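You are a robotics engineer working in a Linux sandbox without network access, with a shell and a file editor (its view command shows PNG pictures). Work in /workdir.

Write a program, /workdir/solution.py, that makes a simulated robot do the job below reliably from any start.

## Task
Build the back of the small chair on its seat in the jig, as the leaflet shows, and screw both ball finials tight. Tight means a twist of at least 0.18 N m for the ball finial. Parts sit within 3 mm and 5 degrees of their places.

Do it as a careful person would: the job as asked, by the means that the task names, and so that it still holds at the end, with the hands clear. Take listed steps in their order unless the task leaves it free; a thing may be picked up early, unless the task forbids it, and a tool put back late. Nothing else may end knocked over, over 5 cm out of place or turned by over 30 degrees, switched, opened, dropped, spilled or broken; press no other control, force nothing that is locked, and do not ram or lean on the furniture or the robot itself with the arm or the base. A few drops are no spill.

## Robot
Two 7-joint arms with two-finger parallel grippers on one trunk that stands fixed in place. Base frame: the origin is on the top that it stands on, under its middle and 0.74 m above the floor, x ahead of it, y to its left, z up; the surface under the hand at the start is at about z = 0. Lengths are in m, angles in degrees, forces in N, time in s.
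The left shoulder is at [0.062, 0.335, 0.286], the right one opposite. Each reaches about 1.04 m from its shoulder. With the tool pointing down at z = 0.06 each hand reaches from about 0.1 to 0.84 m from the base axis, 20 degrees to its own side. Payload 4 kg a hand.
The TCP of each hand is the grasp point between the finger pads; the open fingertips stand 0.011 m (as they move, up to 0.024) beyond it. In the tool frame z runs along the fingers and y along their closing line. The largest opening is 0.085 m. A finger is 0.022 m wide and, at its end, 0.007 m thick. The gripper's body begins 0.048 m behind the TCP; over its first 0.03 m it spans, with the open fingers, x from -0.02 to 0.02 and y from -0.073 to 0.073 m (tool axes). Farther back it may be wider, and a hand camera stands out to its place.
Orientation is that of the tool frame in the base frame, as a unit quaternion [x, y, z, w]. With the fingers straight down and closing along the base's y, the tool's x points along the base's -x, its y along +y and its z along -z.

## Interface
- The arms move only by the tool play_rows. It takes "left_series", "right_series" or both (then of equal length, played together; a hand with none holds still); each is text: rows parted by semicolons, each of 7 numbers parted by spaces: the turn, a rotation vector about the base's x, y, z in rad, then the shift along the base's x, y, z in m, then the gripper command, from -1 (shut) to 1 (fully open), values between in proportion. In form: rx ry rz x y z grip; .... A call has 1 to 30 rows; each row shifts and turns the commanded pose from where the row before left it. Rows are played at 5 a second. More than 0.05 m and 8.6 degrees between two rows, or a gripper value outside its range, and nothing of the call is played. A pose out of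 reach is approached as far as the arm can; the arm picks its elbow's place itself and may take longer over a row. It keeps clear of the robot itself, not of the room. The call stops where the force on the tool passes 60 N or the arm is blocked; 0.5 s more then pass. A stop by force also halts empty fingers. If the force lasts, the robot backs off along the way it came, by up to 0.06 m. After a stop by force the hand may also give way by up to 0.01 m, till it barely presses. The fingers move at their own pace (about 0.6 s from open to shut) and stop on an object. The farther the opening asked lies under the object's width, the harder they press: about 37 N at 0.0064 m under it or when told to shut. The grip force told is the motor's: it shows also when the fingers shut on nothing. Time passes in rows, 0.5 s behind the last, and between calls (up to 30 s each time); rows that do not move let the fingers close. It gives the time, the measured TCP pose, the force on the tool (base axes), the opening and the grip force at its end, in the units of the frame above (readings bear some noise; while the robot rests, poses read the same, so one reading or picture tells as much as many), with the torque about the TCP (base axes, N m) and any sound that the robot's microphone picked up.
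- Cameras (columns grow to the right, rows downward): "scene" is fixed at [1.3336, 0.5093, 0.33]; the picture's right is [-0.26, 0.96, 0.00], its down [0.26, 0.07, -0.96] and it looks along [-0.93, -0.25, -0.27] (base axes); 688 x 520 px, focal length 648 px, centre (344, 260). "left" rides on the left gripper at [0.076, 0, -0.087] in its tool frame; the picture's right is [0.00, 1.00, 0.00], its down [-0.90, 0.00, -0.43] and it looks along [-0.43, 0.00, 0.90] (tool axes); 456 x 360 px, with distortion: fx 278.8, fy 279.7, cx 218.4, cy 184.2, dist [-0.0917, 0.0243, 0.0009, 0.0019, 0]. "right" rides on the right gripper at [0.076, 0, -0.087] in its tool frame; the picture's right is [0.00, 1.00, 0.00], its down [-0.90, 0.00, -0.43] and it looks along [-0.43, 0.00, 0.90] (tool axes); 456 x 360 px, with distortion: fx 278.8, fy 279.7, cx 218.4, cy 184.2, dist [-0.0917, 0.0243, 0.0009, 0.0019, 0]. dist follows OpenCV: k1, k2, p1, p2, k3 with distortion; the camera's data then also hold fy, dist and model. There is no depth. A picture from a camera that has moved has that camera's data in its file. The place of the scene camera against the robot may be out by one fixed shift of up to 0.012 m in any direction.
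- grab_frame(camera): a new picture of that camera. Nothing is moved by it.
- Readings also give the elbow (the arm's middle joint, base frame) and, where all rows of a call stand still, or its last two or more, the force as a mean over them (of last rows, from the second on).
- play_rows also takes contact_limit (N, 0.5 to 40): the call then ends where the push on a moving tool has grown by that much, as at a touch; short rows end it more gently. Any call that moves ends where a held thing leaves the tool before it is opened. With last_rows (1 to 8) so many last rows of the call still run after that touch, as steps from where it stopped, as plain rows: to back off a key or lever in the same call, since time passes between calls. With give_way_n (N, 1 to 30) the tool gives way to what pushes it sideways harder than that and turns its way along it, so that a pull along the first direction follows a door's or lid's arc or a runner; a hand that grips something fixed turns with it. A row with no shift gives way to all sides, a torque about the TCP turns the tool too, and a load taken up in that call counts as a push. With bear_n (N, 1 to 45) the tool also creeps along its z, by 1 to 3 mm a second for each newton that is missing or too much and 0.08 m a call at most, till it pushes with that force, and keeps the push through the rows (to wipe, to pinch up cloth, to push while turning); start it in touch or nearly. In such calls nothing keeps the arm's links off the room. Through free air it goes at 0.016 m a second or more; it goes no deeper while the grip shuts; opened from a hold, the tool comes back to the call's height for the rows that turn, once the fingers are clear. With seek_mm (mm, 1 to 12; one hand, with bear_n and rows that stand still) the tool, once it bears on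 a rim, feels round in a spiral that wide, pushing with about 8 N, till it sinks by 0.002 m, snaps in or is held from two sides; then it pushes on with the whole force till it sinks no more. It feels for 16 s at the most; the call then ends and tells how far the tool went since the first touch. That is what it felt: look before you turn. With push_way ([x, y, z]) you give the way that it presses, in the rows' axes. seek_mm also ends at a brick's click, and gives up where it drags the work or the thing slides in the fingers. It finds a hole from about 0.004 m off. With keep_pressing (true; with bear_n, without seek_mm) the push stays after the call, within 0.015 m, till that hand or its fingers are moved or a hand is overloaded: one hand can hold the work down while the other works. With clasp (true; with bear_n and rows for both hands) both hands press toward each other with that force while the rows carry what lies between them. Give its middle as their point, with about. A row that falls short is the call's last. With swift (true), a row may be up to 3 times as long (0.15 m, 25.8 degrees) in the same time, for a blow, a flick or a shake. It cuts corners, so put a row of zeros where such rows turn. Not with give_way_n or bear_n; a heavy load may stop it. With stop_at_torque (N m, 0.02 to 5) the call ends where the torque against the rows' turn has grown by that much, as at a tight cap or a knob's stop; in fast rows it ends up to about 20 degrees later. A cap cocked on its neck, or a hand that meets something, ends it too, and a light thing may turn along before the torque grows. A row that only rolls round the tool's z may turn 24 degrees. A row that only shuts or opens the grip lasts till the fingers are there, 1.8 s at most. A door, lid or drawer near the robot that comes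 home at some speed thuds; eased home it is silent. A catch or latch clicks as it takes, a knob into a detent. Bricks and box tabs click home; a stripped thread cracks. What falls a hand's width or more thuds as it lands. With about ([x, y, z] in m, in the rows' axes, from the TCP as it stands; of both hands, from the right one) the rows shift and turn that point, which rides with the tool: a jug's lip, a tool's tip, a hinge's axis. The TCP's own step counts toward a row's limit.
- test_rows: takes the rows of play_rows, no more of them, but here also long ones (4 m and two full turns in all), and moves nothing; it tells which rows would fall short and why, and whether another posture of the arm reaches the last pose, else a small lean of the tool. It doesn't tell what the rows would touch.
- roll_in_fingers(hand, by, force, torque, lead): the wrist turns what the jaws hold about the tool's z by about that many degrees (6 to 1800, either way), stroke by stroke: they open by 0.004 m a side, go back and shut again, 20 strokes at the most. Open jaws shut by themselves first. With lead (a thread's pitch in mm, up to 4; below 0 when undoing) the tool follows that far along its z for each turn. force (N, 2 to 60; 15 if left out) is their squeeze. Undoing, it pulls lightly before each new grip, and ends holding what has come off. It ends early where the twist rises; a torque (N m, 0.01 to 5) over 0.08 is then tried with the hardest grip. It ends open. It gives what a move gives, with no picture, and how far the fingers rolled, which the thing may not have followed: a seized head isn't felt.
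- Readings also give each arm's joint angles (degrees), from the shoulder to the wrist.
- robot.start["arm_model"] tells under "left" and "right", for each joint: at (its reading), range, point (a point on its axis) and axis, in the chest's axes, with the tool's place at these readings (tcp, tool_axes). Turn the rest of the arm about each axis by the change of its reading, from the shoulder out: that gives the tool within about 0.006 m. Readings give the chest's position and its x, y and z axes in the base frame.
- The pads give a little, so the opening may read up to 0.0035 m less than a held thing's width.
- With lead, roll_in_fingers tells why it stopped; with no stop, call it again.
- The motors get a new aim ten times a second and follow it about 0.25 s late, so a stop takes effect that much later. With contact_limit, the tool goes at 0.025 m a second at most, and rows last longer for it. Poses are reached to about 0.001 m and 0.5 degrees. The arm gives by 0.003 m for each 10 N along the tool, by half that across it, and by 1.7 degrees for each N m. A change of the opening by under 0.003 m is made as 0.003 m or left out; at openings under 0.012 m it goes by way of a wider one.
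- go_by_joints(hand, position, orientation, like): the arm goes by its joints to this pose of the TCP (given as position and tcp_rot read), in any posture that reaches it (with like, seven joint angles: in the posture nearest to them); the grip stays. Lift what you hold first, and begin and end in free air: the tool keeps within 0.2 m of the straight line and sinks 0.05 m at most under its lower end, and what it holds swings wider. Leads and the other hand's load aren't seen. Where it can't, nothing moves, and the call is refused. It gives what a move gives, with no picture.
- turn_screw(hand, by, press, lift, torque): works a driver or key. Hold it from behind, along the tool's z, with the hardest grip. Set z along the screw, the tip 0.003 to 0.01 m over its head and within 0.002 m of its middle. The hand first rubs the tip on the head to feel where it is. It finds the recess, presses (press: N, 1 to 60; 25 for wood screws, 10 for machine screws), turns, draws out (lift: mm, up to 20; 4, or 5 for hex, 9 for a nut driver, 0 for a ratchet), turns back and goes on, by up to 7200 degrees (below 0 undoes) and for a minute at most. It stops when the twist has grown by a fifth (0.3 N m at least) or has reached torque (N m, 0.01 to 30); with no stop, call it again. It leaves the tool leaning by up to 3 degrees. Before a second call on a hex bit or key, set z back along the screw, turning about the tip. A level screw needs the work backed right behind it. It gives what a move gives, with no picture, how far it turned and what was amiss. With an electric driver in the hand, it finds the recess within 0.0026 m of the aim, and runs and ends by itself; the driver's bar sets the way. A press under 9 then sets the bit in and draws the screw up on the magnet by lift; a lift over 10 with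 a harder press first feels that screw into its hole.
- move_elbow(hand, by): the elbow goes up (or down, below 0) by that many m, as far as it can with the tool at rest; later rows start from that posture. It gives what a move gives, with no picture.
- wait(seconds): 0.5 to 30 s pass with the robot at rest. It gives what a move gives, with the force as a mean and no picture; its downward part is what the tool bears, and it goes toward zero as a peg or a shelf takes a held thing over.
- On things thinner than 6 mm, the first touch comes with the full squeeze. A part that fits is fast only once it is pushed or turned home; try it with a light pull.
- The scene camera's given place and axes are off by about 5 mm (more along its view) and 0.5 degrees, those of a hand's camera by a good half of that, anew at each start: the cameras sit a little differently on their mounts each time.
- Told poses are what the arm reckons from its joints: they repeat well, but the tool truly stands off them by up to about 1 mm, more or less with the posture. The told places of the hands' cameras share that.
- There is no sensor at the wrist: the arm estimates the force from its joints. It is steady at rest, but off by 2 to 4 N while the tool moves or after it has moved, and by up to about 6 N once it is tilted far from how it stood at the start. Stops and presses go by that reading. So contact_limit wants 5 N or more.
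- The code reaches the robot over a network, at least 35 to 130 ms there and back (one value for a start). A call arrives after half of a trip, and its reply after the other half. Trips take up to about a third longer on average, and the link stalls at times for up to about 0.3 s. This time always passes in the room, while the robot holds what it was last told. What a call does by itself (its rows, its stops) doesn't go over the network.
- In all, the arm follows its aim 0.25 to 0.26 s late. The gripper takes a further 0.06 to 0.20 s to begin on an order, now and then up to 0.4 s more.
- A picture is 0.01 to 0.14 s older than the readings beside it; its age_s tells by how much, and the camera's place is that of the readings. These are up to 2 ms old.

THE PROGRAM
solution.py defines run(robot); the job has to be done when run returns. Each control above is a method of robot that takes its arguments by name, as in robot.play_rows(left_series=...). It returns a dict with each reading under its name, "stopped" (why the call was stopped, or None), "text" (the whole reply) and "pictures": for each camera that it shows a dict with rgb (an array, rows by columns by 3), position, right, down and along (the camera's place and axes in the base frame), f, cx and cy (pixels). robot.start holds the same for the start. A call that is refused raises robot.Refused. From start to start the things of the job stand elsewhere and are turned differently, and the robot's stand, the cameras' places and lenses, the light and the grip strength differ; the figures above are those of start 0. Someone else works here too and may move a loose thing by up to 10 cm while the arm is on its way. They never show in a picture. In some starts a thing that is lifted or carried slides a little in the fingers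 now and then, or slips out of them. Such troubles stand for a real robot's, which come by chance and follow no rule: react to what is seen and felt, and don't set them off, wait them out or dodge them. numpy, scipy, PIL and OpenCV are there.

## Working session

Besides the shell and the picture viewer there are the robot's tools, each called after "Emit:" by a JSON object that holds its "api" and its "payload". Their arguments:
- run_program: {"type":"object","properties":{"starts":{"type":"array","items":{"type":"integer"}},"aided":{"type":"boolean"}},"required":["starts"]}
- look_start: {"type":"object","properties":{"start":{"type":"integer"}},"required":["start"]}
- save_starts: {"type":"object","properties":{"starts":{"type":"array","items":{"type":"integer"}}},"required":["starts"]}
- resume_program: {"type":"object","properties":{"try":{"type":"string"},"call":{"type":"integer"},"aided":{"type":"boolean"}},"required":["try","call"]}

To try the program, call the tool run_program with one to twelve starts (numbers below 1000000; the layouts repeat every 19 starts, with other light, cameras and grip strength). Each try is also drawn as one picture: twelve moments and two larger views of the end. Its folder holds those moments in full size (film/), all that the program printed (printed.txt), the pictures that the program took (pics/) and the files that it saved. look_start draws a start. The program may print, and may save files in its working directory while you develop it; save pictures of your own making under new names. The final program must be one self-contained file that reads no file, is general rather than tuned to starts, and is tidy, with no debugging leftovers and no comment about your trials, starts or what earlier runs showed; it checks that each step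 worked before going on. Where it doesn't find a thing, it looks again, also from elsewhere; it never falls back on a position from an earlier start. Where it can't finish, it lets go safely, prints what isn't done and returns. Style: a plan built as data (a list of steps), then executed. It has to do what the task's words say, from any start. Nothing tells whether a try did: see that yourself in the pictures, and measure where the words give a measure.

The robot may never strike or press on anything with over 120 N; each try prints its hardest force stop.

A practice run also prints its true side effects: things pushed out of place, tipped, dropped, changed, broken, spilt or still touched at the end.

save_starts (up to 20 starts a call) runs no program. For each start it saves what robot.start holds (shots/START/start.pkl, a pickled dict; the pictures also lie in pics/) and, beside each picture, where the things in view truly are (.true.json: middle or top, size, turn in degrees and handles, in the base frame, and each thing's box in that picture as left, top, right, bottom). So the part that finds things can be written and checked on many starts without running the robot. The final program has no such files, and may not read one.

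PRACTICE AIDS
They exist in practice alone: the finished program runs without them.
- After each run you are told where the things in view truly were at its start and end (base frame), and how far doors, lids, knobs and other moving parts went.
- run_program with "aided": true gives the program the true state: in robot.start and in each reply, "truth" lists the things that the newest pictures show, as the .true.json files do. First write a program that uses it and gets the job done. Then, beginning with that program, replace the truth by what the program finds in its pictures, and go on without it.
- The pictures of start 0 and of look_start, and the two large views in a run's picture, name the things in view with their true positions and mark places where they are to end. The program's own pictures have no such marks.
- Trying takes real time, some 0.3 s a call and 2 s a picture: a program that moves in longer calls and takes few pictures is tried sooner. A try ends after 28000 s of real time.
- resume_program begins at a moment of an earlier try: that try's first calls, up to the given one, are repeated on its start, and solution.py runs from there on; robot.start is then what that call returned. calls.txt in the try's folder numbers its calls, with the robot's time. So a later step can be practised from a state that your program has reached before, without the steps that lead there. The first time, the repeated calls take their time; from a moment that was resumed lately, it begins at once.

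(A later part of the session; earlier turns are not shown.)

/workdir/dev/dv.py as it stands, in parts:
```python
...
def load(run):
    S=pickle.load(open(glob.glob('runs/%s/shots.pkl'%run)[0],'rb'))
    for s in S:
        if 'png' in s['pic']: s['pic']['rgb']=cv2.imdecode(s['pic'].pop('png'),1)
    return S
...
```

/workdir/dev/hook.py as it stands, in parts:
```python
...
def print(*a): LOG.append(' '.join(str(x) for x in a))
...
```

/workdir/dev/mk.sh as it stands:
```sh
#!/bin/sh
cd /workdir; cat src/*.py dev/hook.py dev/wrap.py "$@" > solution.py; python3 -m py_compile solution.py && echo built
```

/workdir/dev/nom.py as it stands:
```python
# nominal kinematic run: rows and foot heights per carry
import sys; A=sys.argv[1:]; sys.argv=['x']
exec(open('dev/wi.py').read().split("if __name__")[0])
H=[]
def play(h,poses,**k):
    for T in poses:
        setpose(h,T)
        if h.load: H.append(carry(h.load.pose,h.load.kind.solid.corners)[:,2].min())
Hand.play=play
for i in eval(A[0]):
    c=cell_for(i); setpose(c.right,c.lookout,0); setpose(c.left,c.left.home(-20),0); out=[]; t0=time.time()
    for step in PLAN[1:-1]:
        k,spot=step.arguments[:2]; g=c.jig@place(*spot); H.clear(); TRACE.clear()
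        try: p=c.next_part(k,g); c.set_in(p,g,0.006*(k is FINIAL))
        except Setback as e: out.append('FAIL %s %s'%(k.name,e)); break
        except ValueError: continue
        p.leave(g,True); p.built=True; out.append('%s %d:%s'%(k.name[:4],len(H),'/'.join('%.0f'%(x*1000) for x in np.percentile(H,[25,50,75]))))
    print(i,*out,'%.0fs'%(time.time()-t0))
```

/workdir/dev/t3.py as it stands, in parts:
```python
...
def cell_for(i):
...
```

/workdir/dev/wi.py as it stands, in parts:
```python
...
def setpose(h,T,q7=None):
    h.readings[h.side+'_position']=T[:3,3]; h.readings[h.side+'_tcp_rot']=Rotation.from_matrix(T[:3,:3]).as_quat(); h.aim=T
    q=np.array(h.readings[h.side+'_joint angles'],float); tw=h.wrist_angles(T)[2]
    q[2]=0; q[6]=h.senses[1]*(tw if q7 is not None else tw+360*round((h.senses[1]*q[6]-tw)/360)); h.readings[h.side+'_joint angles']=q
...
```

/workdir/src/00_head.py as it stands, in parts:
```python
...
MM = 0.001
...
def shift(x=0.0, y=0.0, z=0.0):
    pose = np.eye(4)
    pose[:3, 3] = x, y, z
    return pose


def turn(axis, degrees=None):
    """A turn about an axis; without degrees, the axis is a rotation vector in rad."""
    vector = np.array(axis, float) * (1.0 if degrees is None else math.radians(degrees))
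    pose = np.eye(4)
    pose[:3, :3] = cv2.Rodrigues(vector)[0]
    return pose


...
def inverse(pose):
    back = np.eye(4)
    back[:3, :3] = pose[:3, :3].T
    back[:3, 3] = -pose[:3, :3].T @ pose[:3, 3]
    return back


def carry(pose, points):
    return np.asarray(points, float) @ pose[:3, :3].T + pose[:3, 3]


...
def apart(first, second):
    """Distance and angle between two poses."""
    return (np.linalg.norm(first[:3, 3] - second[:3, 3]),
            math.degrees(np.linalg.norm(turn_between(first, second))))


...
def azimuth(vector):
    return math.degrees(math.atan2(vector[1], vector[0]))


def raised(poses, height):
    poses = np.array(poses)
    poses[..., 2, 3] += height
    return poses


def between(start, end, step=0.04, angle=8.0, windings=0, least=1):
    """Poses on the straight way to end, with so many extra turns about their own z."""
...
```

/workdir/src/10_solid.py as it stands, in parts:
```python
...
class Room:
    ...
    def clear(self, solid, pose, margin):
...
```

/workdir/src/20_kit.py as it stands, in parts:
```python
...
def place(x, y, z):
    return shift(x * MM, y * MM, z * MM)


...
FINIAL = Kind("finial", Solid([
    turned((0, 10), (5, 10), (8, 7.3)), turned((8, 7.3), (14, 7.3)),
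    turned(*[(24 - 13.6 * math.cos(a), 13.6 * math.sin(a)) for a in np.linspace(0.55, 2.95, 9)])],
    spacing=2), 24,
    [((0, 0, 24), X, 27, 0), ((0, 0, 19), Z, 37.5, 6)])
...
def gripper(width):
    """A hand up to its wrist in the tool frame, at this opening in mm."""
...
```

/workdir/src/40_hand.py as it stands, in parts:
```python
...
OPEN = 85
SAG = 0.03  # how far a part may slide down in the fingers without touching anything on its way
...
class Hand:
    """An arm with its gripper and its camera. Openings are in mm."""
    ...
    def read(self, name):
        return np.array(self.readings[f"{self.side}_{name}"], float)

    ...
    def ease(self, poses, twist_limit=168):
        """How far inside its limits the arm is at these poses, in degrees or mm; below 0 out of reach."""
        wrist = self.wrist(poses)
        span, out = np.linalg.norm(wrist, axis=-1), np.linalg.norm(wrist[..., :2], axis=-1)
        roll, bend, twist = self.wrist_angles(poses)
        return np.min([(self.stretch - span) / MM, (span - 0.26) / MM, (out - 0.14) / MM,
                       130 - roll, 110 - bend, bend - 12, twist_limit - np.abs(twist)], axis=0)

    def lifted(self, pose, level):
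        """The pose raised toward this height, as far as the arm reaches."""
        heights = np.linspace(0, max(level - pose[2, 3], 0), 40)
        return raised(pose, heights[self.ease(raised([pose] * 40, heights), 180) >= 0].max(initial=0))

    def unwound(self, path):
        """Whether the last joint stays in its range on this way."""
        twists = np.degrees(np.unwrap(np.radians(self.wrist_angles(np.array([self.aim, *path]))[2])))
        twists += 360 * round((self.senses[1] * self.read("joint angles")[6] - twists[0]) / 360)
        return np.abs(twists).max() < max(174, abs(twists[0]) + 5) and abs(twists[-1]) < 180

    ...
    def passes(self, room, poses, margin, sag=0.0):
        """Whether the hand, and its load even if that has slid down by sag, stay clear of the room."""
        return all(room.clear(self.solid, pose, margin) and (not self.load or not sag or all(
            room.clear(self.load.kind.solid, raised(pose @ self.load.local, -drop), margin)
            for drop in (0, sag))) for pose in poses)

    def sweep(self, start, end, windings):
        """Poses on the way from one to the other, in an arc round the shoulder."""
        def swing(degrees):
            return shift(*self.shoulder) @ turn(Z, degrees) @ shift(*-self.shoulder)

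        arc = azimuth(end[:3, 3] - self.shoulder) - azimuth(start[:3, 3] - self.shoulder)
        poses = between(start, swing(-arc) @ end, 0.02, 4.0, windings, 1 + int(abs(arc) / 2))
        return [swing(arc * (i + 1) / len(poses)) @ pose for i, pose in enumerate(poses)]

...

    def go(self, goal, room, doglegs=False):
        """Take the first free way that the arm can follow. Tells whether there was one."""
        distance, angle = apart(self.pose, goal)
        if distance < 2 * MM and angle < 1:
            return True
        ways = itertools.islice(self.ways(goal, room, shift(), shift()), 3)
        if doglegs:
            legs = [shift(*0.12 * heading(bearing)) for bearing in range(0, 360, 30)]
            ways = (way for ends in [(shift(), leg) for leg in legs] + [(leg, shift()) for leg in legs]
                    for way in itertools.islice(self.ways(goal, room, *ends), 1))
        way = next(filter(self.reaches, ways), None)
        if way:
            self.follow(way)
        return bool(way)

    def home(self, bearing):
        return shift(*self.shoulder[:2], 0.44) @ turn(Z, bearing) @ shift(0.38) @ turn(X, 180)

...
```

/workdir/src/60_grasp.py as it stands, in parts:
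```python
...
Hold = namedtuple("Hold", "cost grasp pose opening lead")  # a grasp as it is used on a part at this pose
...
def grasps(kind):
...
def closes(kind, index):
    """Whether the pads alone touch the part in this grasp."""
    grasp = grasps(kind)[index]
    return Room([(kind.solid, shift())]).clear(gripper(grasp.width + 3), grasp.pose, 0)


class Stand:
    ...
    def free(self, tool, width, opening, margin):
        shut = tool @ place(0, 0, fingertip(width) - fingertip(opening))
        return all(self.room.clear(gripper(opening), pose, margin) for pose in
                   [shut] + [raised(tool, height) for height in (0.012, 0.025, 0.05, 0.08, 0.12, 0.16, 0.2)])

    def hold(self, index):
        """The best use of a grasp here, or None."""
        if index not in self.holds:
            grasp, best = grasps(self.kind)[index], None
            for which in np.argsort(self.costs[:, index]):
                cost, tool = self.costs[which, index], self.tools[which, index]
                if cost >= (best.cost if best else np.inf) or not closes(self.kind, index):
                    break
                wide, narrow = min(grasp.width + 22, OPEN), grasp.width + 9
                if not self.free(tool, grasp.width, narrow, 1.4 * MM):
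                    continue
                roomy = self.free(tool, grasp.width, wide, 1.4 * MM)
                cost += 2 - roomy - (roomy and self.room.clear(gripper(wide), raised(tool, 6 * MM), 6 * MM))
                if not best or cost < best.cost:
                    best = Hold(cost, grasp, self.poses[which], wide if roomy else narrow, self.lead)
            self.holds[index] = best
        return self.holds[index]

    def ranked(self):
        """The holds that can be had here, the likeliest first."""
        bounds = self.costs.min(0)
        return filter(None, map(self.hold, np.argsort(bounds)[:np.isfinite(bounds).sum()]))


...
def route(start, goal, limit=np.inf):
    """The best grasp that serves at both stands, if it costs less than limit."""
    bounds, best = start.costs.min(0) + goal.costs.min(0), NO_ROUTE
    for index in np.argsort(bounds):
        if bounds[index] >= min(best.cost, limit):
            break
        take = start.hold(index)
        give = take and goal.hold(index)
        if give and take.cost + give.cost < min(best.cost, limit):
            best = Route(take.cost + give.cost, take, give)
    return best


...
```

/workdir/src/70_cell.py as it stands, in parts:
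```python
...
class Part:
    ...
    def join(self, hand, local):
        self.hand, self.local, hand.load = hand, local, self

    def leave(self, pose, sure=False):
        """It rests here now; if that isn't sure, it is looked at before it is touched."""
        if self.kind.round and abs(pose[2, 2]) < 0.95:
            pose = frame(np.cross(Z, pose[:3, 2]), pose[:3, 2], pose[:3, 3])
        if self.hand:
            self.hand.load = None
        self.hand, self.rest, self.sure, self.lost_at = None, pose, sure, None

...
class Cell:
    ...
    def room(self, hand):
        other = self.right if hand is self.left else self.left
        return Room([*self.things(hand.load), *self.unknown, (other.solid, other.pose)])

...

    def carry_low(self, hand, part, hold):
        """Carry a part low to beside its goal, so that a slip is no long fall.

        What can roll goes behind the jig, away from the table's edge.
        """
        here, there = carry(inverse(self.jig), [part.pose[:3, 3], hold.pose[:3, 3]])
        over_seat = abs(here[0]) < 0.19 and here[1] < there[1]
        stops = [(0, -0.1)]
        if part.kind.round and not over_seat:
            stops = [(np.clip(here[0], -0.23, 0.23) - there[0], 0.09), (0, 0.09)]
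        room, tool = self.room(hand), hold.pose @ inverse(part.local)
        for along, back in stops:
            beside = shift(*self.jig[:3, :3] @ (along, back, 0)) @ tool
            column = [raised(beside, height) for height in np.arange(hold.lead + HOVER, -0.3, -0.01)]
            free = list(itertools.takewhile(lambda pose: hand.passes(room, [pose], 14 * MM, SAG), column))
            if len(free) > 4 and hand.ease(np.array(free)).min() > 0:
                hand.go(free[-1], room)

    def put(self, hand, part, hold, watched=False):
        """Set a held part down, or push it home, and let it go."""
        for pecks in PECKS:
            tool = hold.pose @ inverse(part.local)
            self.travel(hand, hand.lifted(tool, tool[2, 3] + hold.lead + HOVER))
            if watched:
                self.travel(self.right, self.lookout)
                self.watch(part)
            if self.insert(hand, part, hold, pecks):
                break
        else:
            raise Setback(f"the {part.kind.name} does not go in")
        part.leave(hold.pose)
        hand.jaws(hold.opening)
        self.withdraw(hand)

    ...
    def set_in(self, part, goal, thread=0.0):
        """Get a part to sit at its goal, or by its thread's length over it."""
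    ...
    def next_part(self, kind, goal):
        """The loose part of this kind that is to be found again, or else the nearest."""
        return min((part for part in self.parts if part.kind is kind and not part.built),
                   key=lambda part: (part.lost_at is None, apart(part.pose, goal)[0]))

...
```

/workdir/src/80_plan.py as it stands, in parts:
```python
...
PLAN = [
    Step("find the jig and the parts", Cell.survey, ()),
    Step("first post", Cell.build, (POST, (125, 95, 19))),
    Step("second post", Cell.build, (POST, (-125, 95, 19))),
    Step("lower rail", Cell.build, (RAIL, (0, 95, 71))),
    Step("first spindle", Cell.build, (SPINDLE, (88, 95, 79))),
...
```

```bash
cd /workdir; cat > /tmp/ed.py <<'E'
exec(open('dev/ed.py').read())
sub('src/60_grasp.py',(('    def hold(self, index):','    def ranked'),'''    def use(self, which, index):
        """The hold that a grasp gives on the part in one of its like turns, or None."""
        if (which, index) not in self.holds:
            grasp, tool, hold = grasps(self.kind)[index], self.tools[which, index], None
            wide, narrow = min(grasp.width + 22, OPEN), grasp.width + 9
            if closes(self.kind, index) and self.free(tool, grasp.width, narrow, 1.4 * MM):
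                roomy = self.free(tool, grasp.width, wide, 1.4 * MM)
                ample = roomy and self.room.clear(gripper(wide), raised(tool, 6 * MM), 6 * MM)
                hold = Hold(self.costs[which, index] + 2 - roomy - ample, grasp, self.poses[which],
                            wide if roomy else narrow, self.lead)
            self.holds[which, index] = hold
        return self.holds[which, index]

    def hold(self, index, before=None):
        """The best use of a grasp here, or None. Turning the part from its pose before costs a little."""
        turning = np.zeros(len(self.poses))
        if before is not None:
            turning = (3 - (self.poses[:, :3, :3] * before[:3, :3]).sum((1, 2))) / 3
        bounds, best = self.costs[:, index] + turning, None
        for which in np.argsort(bounds):
            if bounds[which] >= (best.cost if best else np.inf):
                break
            hold = self.use(which, index)
            if hold and (not best or hold.cost + turning[which] < best.cost):
                best = hold._replace(cost=hold.cost + turning[which])
        return best

'''),('take and goal.hold(index)','take and goal.hold(index, take.pose)'))
sub('src/70_cell.py',(('''        over_seat = abs''','''        room, tool = self.room(hand), hold.pose'''),'''        over_seat = abs(here[0]) < 0.19 and here[1] < there[1]
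        back = 0.09 if part.kind.round and not over_seat else -0.12
'''),('''        for along, back in stops:
''','''        for along in (0,) if over_seat else (np.clip(here[0], -0.25, 0.25) - there[0], 0):
'''))
E
python3 /tmp/ed.py; cat > /tmp/a.py <<'E'
import sys; sys.argv=['x','[]']
exec(open('dev/nom.py').read().split("for i in eval")[0])
def J(p): return (carry(inverse(c.jig),p)*1000).round()
_go=Hand.go
def go(h,goal,room,doglegs=False):
    n=len(H); out=_go(h,goal,room,doglegs)
    if h is c.left and (h.load or not out):
        T=inverse(c.jig)@goal; print('  go',h.load and h.load.kind.name,out,doglegs,J(goal[:3,3]),'z',T[:3,2].round(1),'x',T[:3,0].round(1),len(H)-n,'max %.0f'%(1000*max(H[n:],default=0)))
        if not out:
            for lv in (0.2,0.3,0.4):
                d=h.lifted(goal,lv); u=h.lifted(h.aim,lv)
                for w in (0,1,-1):
                    ac=h.sweep(u,d,w)
                    if h.unwound(ac): print('    ',lv,w,'%.2f %.2f'%(u[2,3],d[2,3]),''.join('.' if h.passes(room,[p],0.012,SAG) else 'x' for p in [u,*ac,d]),'%.0f'%h.ease(np.array(ac),181).min())
    return out
Hand.go=go
for i,n in ((5,3),(0,6)):
    c=cell_for(i); setpose(c.right,c.lookout,0); setpose(c.left,c.left.home(-20),0)
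    for step in PLAN[1:n]:
        k,spot=step.arguments[:2]; g=c.jig@place(*spot); H.clear()
        try: p=c.next_part(k,g); c.set_in(p,g,0.006*(k is FINIAL))
        except Setback as e: print(e); break
        p.leave(g,True); p.built=True
E
python3 /tmp/a.py | cut -c1-190 | head -50
```

```text
  go post True False [140.  95. 135.] z [-0.7  0.  -0.7] x [ 0.7  0.  -0.7] 39 max 104
  go None False False [-365.   90.  104.] z [ 0.7 -0.  -0.7] x [-0.7  0.  -0.7] 0 max 0
     0.2 0 0.20 0.20 xxxxxxxx........xxxxxxxx........xxxxxxxx 0
     0.3 0 0.30 0.19 ................x.xxxxxx.........xxxxxxx 0
     0.4 0 0.36 0.20 ...................xxxxx.........xxxxxxx 0
  go None False False [-365.   90.  104.] z [ 0.7 -0.  -0.7] x [-0.7  0.  -0.7] 0 max 0
     0.2 0 0.20 0.20 xxxxxxxx........................xxxxxxxx 0
     0.3 0 0.30 0.19 .................................xxxxxxx 0
     0.4 0 0.36 0.20 .................................xxxxxxx 0
  go None False True [-365.   90.  104.] z [ 0.7 -0.  -0.7] x [-0.7  0.  -0.7] 0 max 0
     0.2 0 0.20 0.20 xxxxxxxx........................xxxxxxxx 0
     0.3 0 0.30 0.19 .................................xxxxxxx 0
     0.4 0 0.36 0.20 .................................xxxxxxx 0
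  go None False False [-365.   90.  104.] z [ 0.7 -0.  -0.7] x [-0.7  0.  -0.7] 0 max 0
     0.2 0 0.44 0.20 ............................................xxxxxxxx 0
     0.3 0 0.44 0.19 ............................................xxxxxxxx 0
     0.4 0 0.44 0.20 ............................................xxxxxxxx 0
  go None False True [-365.   90.  104.] z [ 0.7 -0.  -0.7] x [-0.7  0.  -0.7] 0 max 0
     0.2 0 0.44 0.20 ............................................xxxxxxxx 0
     0.3 0 0.44 0.19 ............................................xxxxxxxx 0
     0.4 0 0.44 0.20 ............................................xxxxxxxx 0
the left hand finds no free way
  go post True False [144.  95. 129.] z [-0.7  0.  -0.7] x [ 0.7  0.  -0.7] 39 max 104
  go None False False [-369.   90.   98.] z [ 0.7 -0.  -0.7] x [-0.7  0.  -0.7] 0 max 0
     0.2 0 0.20 0.20 xxxxxxxx........xxxxxxxxx.........xxxxxxxx 11
     0.3 0 0.29 0.29 .xxx...............xxxxxx................. -1
     0.4 0 0.29 0.29 .xx................xxxxxx................. -1
  go None False False [-369.   90.   98.] z [ 0.7 -0.  -0.7] x [-0.7  0.  -0.7] 0 max 0
     0.2 0 0.20 0.20 xxxxxxxx..........................xxxxxxxx 11
     0.3 0 0.29 0.29 .xxx...................................... -1
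     0.4 0 0.29 0.29 .xx....................................... -1
  go post True False [-144.   95.  129.] z [ 0.7 -0.  -0.7] x [-0.7  0.  -0.7] 27 max 134
  go lower rail True False [224. -25. 124.] z [ 0.  0. -1.] x [-1. -0. -0.] 93 max 320
  go lower rail True False [  0. -25. 114.] z [ 0.  0. -1.] x [-1. -0. -0.] 16 max 97
  go lower rail True False [  0.  95. 324.] z [ 0.  0. -1.] x [-1. -0. -0.] 18 max 297
  go spindle True False [-249.  185.  174.] z [ 0. -0. -1.] x [-1.   0.3 -0. ] 17 max 74
  go spindle True False [ 88. 185. 174.] z [ 0. -0. -1.] x [-1.   0.3 -0. ] 50 max 166
  go spindle True False [ 88.  95. 264.] z [ 0. -0. -1.] x [-1.   0.3 -0. ] 12 max 136
  go spindle True False [-250.  185.  174.] z [ 0. -0. -1.] x [ 0.9 -0.5  0. ] 15 max 74
  go spindle True False [ 52. 185. 184.] z [ 0. -0. -1.] x [ 0.9 -0.5  0. ] 45 max 136
  go spindle True False [ 52.  95. 264.] z [ 0. -0. -1.] x [ 0.9 -0.5  0. ] 12 max 146
```

```bash
cd /workdir; cat > /tmp/ed.py <<'E'
exec(open('dev/ed.py').read())
sub('src/70_cell.py',('''(np.clip(here[0], -0.25, 0.25) - there[0], 0)''','''(math.copysign(0.21 + part.kind.size[0] / 4, here[0]) - there[0], 0)'''))
sub('src/40_hand.py',('''    def unwound(self''','''    def aloft(self, pose, level):
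        """The pose raised to this height, with the tool more upright if the arm doesn't get there otherwise."""
        for share in (0, 0.2, 0.4):
            righted = turn(np.cross(pose[:3, 2], -Z) * share) @ pose
            righted[:3, 3] = pose[:3, 3]
            righted = self.lifted(righted, level)
            if righted[2, 3] > level - 0.01:
                return righted
        return self.lifted(pose, level)

    def unwound(self'''),
(('    def sweep(self','    def go(self'),'''    def sweep(self, start, end, windings, curved):
        """Poses on the way from one to the other, straight or in an arc round the shoulder."""
        def swing(degrees):
            return shift(*self.shoulder) @ turn(Z, degrees) @ shift(*-self.shoulder)

        arc = curved * (azimuth(end[:3, 3] - self.shoulder) - azimuth(start[:3, 3] - self.shoulder))
        poses = between(start, swing(-arc) @ end, 0.02, 4.0, windings, 1 + int(abs(arc) / 2))
        return [swing(arc * (i + 1) / len(poses)) @ pose for i, pose in enumerate(poses)]

    def ways(self, goal, room, leave, come):
        """Free ways to the goal, the lowest first: up, across and down, with these shifts at the corners."""
        start, step = self.aim, 0.024 if self.load else 0.048
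        for level in np.arange(min(start[2, 3], goal[2, 3]), 0.6, 0.03):
            up, down = self.lifted(start, level), self.lifted(goal, level)
            first = between(up, self.aloft(leave @ up, level), 0.02)
            last = between(down, self.aloft(come @ down, level), 0.02)[::-1]
            if not self.passes(room, [down, up, *last, *first], 12 * MM, SAG):
                continue
            for curved, windings in itertools.product((True, False), (0, 1, -1)):
                across = self.sweep(first[-1], last[0], windings, curved)
                if not self.unwound(across) or not (curved or self.ease(np.array(across), 180).min() > 0):
                    continue
                across = [self.lifted(pose, level) for pose in across]
                if self.passes(room, across, 12 * MM, SAG):
                    stops = [up, first[-1], *(across[:-1] if self.load else across[1:-1:2]), last[0], down]
                    path = [pose for leg in zip(stops, stops[1:]) if max(apart(*leg)) > 1e-4
                            for pose in between(*leg, step, 8.4)]
                    yield [*between(start, up, step), up, *path, down, *between(down, goal, step)]
                    break

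'''))
E
python3 /tmp/ed.py; python3 dev/nom.py "range(0,19,2)" & python3 dev/nom.py "range(1,19,2)"; wait
```

```text
1 post 45:102/102/103 post 33:89/133/134 lowe 119:137/140/140 spin 52:46/60/74 spin 50:50/67/77 spin 61:74/76/76 spin 47:46/74/77 spla 48:76/106/106 cres 67:83/87/145 fini 41:161/298/311 fini 59:241/286/288 7s
3 post 45:102/102/103 post 32:87/133/134 lowe 70:93/110/110 spin 52:74/76/76 spin 49:60/74/86 spin 60:74/76/76 spin 47:46/74/77 spla 47:76/106/106 cres 68:83/87/139 fini 52:111/231/247 fini 71:284/313/317 6s
5 post 45:102/103/103 FAIL post the left hand finds no free way 2s
7 post 33:84/104/104 FAIL post the left hand finds no free way 2s
9 post 45:102/102/103 FAIL post the left hand finds no free way 2s
11 post 45:102/102/103 post 33:89/133/134 lowe 69:93/110/110 spin 52:46/60/74 spin 50:50/67/77 spin 61:74/76/76 spin 47:46/74/77 spla 48:76/106/106 cres 70:83/87/128 fini 88:90/181/229 fini 63:50/223/267 12s
13 post 45:102/102/103 post 32:87/133/134 lowe 68:93/110/116 spin 52:46/60/74 spin 50:50/67/77 spin 60:74/76/76 spin 47:46/74/77 spla 47:76/106/106 cres 113:82/85/87 fini 56:173/204/247 fini 98:50/128/326 8s
15 post 45:102/102/103 post 33:89/133/134 lowe 87:96/231/320 spin 52:46/60/74 spin 50:50/67/77 spin 61:74/76/76 spin 47:46/74/77 spla 48:76/106/106 cres 67:83/87/145 fini 79:50/138/227 fini 63:50/223/267 9s
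17 post 33:84/104/104 FAIL post the left hand finds no free way 2s
0 post 45:102/102/103 post 33:89/133/134 lowe 116:110/110/110 spin 52:46/60/74 spin 50:50/67/77 spin 60:74/76/76 spin 47:46/74/77 spla 47:76/106/106 cres 62:84/87/174 fini 95:94/172/260 fini 54:232/254/272 9s
2 post 45:102/102/103 post 33:89/133/134 lowe 70:93/140/140 spin 52:46/60/74 spin 50:50/67/77 spin 60:74/76/76 spin 47:46/74/77 spla 47:76/106/106 cres 114:82/85/87 fini 62:221/226/234 fini 77:243/307/315 6s
4 post 45:102/102/103 post 32:87/133/134 lowe 71:87/140/140 spin 52:46/60/74 spin 50:50/67/77 spin 60:74/76/76 spin 47:46/74/77 spla 47:76/106/106 cres 54:84/87/210 fini 40:186/284/287 fini 66:70/86/314 6s
6 post 45:102/102/103 post 32:87/133/134 lowe 85:87/223/290 spin 52:46/60/74 spin 50:50/67/77 spin 60:74/76/76 spin 47:46/74/77 spla 47:76/106/106 cres 65:79/86/157 fini 59:135/145/201 fini 45:236/266/279 6s
8 post 45:102/102/103 post 33:89/133/134 lowe 65:87/93/134 spin 52:46/60/74 spin 50:50/67/77 spin 60:74/76/76 spin 47:46/74/77 spla 47:76/106/106 cres 66:84/87/151 fini 62:134/183/207 fini 72:248/312/316 6s
10 post 45:102/102/103 FAIL post the left hand finds no free way 2s
12 post 45:102/102/103 post 32:87/133/134 lowe 65:81/90/134 spin 52:46/60/74 spin 50:50/67/77 spin 60:74/76/76 spin 47:46/74/77 spla 47:76/106/106 cres 115:82/85/87 fini 54:110/187/227 fini 46:239/266/278 6s
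14 post 45:102/102/103 post 32:87/133/134 lowe 87:96/227/290 spin 52:46/60/74 spin 50:50/67/77 spin 60:74/76/76 spin 47:46/74/77 spla 47:76/106/106 cres 63:84/87/169 fini 69:82/127/149 fini 90:194/297/314 6s
16 post 33:84/104/104 FAIL post the left hand finds no free way 2s
18 post 45:102/102/103 post 33:89/133/134 lowe 81:95/213/260 spin 52:46/60/74 spin 50:50/67/77 spin 60:74/76/76 spin 47:46/74/77 spla 47:76/106/106 cres 67:83/87/145 fini 73:222/226/229 fini 54:232/254/272 6s
```

```bash
cd /workdir; cat > /tmp/a.py <<'E'
import sys; B=sys.argv[1]; sys.argv=['x','[]']
exec(open('dev/nom.py').read().split("for i in eval")[0])
def J(p): return (carry(inverse(c.jig),p)*1000).round()
_go=Hand.go
def go(h,goal,room,doglegs=False):
    n=len(H); s=h.aim; out=_go(h,goal,room,doglegs)
    if h is c.left and (h.load or not out) and ON and not doglegs:
        T=inverse(c.jig)@goal; print('  go',h.load and h.load.kind.name,out,J(s[:3,3]),J(goal[:3,3]),'z',T[:3,2].round(1),'x',T[:3,0].round(1),len(H)-n,'max %.0f'%(1000*max(H[n:],default=0)))
        if not out and not h.load:
            for lv in (0.27,0.3,0.4):
                d=h.lifted(goal,lv); a=h.aloft(d,lv); print('    ',lv,'%.2f %.2f'%(d[2,3],a[2,3]),''.join('.' if h.passes(room,[p],0.012,SAG) else 'x' for p in [d,*between(d,a,0.02)]))
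            raise SystemExit
    return out
Hand.go=go
for i,m,n in eval(B):
    c=cell_for(i); setpose(c.right,c.lookout,0); setpose(c.left,c.left.home(-20),0); print(i,'shoulder',J(c.left.shoulder),'leaflet',J(c.fixtures[2][1][:3,3]))
    for j,step in enumerate(PLAN[1:n],1):
        ON=j>=m
        k,spot=step.arguments[:2]; g=c.jig@place(*spot); H.clear()
        p=c.next_part(k,g)
        if ON: c.set_in(p,g,0.006*(k is FINIAL))
        p.leave(g,True); p.built=True
E
python3 /tmp/a.py "[(1,10,12),(2,10,12),(18,10,12),(16,2,3)]" | cut -c1-190 | head -50
```

```text
1 shoulder [-123.  396.  286.] leaflet [241. 392.   0.]
  go finial True [376.  88.  49.] [110.  95. 329.] z [ 0.9 -0.  -0.5] x [0.5 0.  0.9] 37 max 317
  go finial True [475. -56.  57.] [-105.  107.  324.] z [-0.7 -0.4 -0.5] x [ 0.4  0.2 -0.9] 55 max 300
2 shoulder [-121.  397.  286.] leaflet [322. 346.   0.]
  go finial True [414.  93.  49.] [203. 181. 259.] z [ 0.7  0.2 -0.7] x [-0.7 -0.2 -0.7] 38 max 230
  go finial True [203. 181. 259.] [111. 181. 269.] z [ 0.7  0.2 -0.7] x [-0.7 -0.2 -0.7] 9 max 237
  go finial True [111. 181. 269.] [111.  91. 329.] z [ 0.7  0.2 -0.7] x [-0.7 -0.2 -0.7] 11 max 297
  go finial True [397.  -7.  57.] [-105.  197.  184.] z [-0.7 -0.4 -0.5] x [ 0.4  0.2 -0.9] 58 max 330
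  go finial True [-105.  197.  184.] [-105.  107.  324.] z [-0.7 -0.4 -0.5] x [ 0.4  0.2 -0.9] 15 max 307
18 shoulder [-125.  406.  286.] leaflet [307. 359.   0.]
  go finial True [453. -16.  49.] [203. 181. 229.] z [ 0.7  0.2 -0.7] x [0.7 0.2 0.7] 47 max 230
  go finial True [203. 181. 229.] [111. 181. 249.] z [ 0.7  0.2 -0.7] x [0.7 0.2 0.7] 10 max 227
  go finial True [111. 181. 249.] [111.  91. 329.] z [ 0.7  0.2 -0.7] x [0.7 0.2 0.7] 12 max 307
  go finial True [ 434. -128.   49.] [-112.  102.  329.] z [-0.7 -0.4 -0.5] x [ 0.4  0.2 -0.9] 50 max 297
16 shoulder [-69. 403. 286.] leaflet [282. 317.   0.]
  go None False [ 92.  58. 440.] [-369.   90.   98.] z [ 0.7 -0.  -0.7] x [-0.7  0.  -0.7] 0 max 0
     0.27 0.25 0.27 xx.
     0.3 0.25 0.30 x...
     0.4 0.25 0.25 xx
```

```bash
cd /workdir; cat > /tmp/ed.py <<'E'
exec(open('dev/ed.py').read())
sub('src/40_hand.py',('[down, up, *last, *first]','[*last, *first]'))
sub('src/70_cell.py',(('    def carry_low','    def put(self'),'''    def carry_low(self, hand, part, hold):
        """Carry a part low to beside its goal, so that a slip is no long fall.

        What can roll goes behind the jig, away from the table's edge, if there is room.
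        """
        def stop(along, back):
            beside = shift(*self.jig[:3, :3] @ (along, back, 0)) @ hold.pose @ inverse(part.local)
            poses = [raised(beside, foot - there[2]) for foot in np.arange(0.05, min(there[2] + 0.02, 0.14), 0.01)]
            return next((pose for pose in poses if hand.ease(pose) > 0 and hand.passes(
                room, raised([pose] * 6, np.arange(6) * 0.04), 14 * MM, SAG)), None)

        here, there = carry(inverse(self.jig), [part.pose[:3, 3], hold.pose[:3, 3]])
        room, corner = self.room(hand), math.copysign(0.21 + part.kind.size[0] / 4, here[0]) - there[0]
        lanes = [[stop(0, -0.12)]]
        if abs(here[0]) > 0.19 or here[1] > there[1]:
            lanes = [[stop(corner, back), stop(0, back)] for back in [0.09] * part.kind.round + [-0.12]]
        for pose in min(lanes, key=lambda lane: lane[-1] is None):
            if pose is not None:
                hand.go(pose, room)

'''))
E
python3 /tmp/ed.py; sed -i 's/for step in PLAN\[1:-1\]:/for step in PLAN[1:-1]:/; s/out.append(.%s %d:%s.%(k.name\[:4\]/out.append("%s%d:%s"%(k.name[:2]/' dev/nom.py; python3 dev/nom.py "range(0,19,2)" & python3 dev/nom.py "range(1,19,2)"; wait
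```

```text
0 po45:102/102/103 po33:89/133/134 lo116:110/110/110 sp52:50/61/74 sp50:50/67/74 sp60:74/80/80 sp47:50/74/77 sp43:74/100/102 cr62:86/90/177 fi83:140/260/309 fi54:232/254/272 9s
2 po45:102/102/103 po33:89/133/134 lo71:90/140/140 sp52:50/61/74 sp50:50/67/74 sp60:74/80/80 sp47:50/74/77 sp43:74/100/102 cr114:83/87/90 fi63:70/78/172 fi68:73/128/301 6s
4 po45:102/102/103 po32:87/133/134 lo71:90/140/140 sp52:50/61/74 sp50:50/67/74 sp60:74/80/80 sp47:50/74/77 sp43:74/100/102 cr54:86/90/211 fi59:47/60/195 fi66:71/88/317 5s
6 po45:102/102/103 po32:87/133/134 lo85:90/223/290 sp52:50/61/74 sp50:50/67/74 sp60:74/80/80 sp47:50/74/77 sp43:74/100/102 cr65:81/89/160 fi44:222/310/313 fi72:69/75/106 6s
8 po45:102/102/103 po33:89/133/134 lo65:85/90/137 sp52:50/61/74 sp50:50/67/74 sp60:74/80/80 sp47:50/74/77 sp43:74/100/102 cr66:85/90/154 fi51:247/289/291 fi51:254/271/280 6s
10 po45:102/102/103 FAIL post the left hand finds no free way 2s
12 po45:102/102/103 po32:87/133/134 lo58:97/105/177 sp52:50/61/74 sp50:50/67/74 sp60:74/80/80 sp47:50/74/77 sp43:74/100/102 cr115:83/87/90 fi60:70/79/189 fi64:74/95/300 6s
14 po45:102/102/103 po32:87/133/134 lo87:90/230/290 sp52:50/61/74 sp50:50/67/74 sp60:74/80/80 sp47:50/74/77 sp43:74/100/102 cr62:74/90/177 fi61:69/95/187 fi73:50/70/80 6s
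16 po33:84/104/104 po31:85/134/134 lo70:85/90/107 sp53:50/62/74 sp50:50/67/74 sp47:50/74/77 sp52:50/74/74 sp43:74/100/102 cr70:85/90/131 fi86:50/70/89 fi109:47/50/87 7s
18 po45:102/102/103 po33:89/133/134 lo82:90/215/260 sp52:50/61/74 sp50:50/67/74 sp60:74/80/80 sp47:50/74/77 sp43:74/100/102 cr67:85/90/148 fi70:72/78/131 fi78:74/98/130 6s
1 po45:102/102/103 po33:89/133/134 lo120:133/140/140 sp52:50/61/74 sp50:50/67/74 sp61:74/80/80 sp47:50/74/77 sp44:74/100/101 cr67:85/90/148 fi63:71/78/172 fi73:48/62/94 6s
3 po45:102/102/103 po32:87/133/134 lo70:90/110/112 sp52:74/80/80 sp49:61/74/80 sp60:74/80/80 sp47:50/74/77 sp43:74/100/102 cr68:85/90/142 fi40:166/301/310 fi54:232/254/272 6s
5 po45:102/103/103 FAIL post the left hand finds no free way 2s
7 po33:84/104/104 FAIL post the left hand finds no free way 2s
9 po45:102/102/103 FAIL post the left hand finds no free way 2s
11 po45:102/102/103 po33:89/133/134 lo69:90/110/113 sp52:50/61/74 sp50:50/67/74 sp61:74/80/80 sp47:50/74/77 sp44:74/100/101 cr70:85/90/131 fi79:136/229/309 fi63:50/223/267 12s
13 po45:102/102/103 po32:87/133/134 lo68:90/110/119 sp52:50/61/74 sp50:50/67/74 sp60:74/80/80 sp47:50/74/77 sp43:74/100/102 cr113:83/87/90 fi61:70/79/183 fi64:50/175/284 8s
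15 po45:102/102/103 po33:89/133/134 lo87:90/230/320 sp52:50/61/74 sp50:50/67/74 sp61:74/80/80 sp47:50/74/77 sp44:74/100/101 cr67:85/90/148 fi84:50/70/90 fi63:50/223/267 9s
17 po33:84/104/104 po31:85/134/134 lo68:90/110/119 sp53:50/62/74 sp50:50/67/74 sp47:50/74/77 sp52:50/74/74 sp43:74/100/102 cr73:90/140/140 fi83:57/78/90 fi98:50/70/251 32s
```

```bash
cd /workdir; cat > /tmp/ed.py <<'E'
exec(open('dev/ed.py').read())
sub('src/40_hand.py',('''            if not self.passes(room, [*last, *first], 12 * MM, SAG):
''','''            if not (self.passes(room, [last[0], first[-1]], 12 * MM, SAG)
                    and self.passes(room, [*last, *first], 5 * MM, SAG)):
'''))
E
python3 /tmp/ed.py; python3 dev/nom.py "[5,7]" & python3 dev/nom.py "[9,10]"; wait;  python3 /tmp/a.py "[(8,10,12),(3,10,12),(6,3,4),(15,3,4)]" | cut -c1-190 | head -50
```

```text
9 po45:102/102/103 po24:59/104/104 lo72:85/90/96 sp56:116/134/134 sp55:115/134/134 sp44:94/134/134 sp44:93/104/104 sp43:74/100/112 cr57:90/90/207 fi62:70/79/177 fi60:280/285/289 6s
10 po45:102/102/103 po24:59/104/104 lo84:90/201/260 sp56:116/134/134 sp55:115/134/134 sp44:94/134/134 sp44:93/104/104 sp43:74/100/112 cr71:85/90/125 fi54:71/123/281 fi86:47/80/90 5s
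5 po45:102/103/103 po24:59/104/104 lo89:90/228/320 sp56:116/134/134 sp55:115/134/134 sp44:94/134/134 sp44:93/104/104 sp43:74/100/112 cr71:85/90/125 fi42:175/300/311 fi119:45/49/85 6s
7 po33:84/104/104 po24:59/104/104 lo73:90/110/110 sp57:117/134/134 sp55:115/134/134 sp58:74/80/80 sp44:93/104/104 sp43:74/100/112 cr73:85/90/113 fi72:92/133/140 fi52:217/335/340 6s
8 shoulder [-119.  402.  286.] leaflet [224. 322.   0.]
  go finial True [411. 124.  49.] [132. 108. 329.] z [-0.4 -0.7 -0.5] x [-0.2 -0.4  0.9] 47 max 297
  go finial True [450. -22.  49.] [-112.  102.  329.] z [-0.7 -0.4 -0.5] x [ 0.4  0.2 -0.9] 47 max 297
3 shoulder [-120.  404.  286.] leaflet [227. 286.   0.]
  go finial True [378.  69.  49.] [125. 110. 329.] z [-0.  -0.9 -0.5] x [-0.  -0.5  0.9] 36 max 317
  go finial True [469. -77.  49.] [-112.  102.  329.] z [-0.7 -0.4 -0.5] x [ 0.4  0.2 -0.9] 50 max 297
6 shoulder [-122.  406.  286.] leaflet [400. 322.   0.]
  go lower rail True [225.  11.  47.] [282. -25. 117.] z [-0.  0. -1.] x [ 1. -0. -0.] 45 max 290
  go lower rail True [282. -25. 117.] [  0. -25. 117.] z [-0.  0. -1.] x [ 1. -0. -0.] 18 max 90
  go lower rail True [  0. -25. 117.] [  0.  95. 324.] z [-0.  0. -1.] x [ 1. -0. -0.] 18 max 300
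15 shoulder [-123.  396.  286.] leaflet [383. 332.   0.]
  go lower rail True [216.  14.  50.] [282. -25. 120.] z [-0.  0. -1.] x [ 1. -0. -0.] 47 max 320
  go lower rail True [282. -25. 120.] [  0. -25. 120.] z [-0.  0. -1.] x [ 1. -0. -0.] 18 max 90
  go lower rail True [  0. -25. 120.] [  0.  95. 327.] z [-0.  0. -1.] x [ 1. -0. -0.] 18 max 300
```

```bash
cd /workdir; dev/mk.sh dev/inj.py
```

```text
built
```

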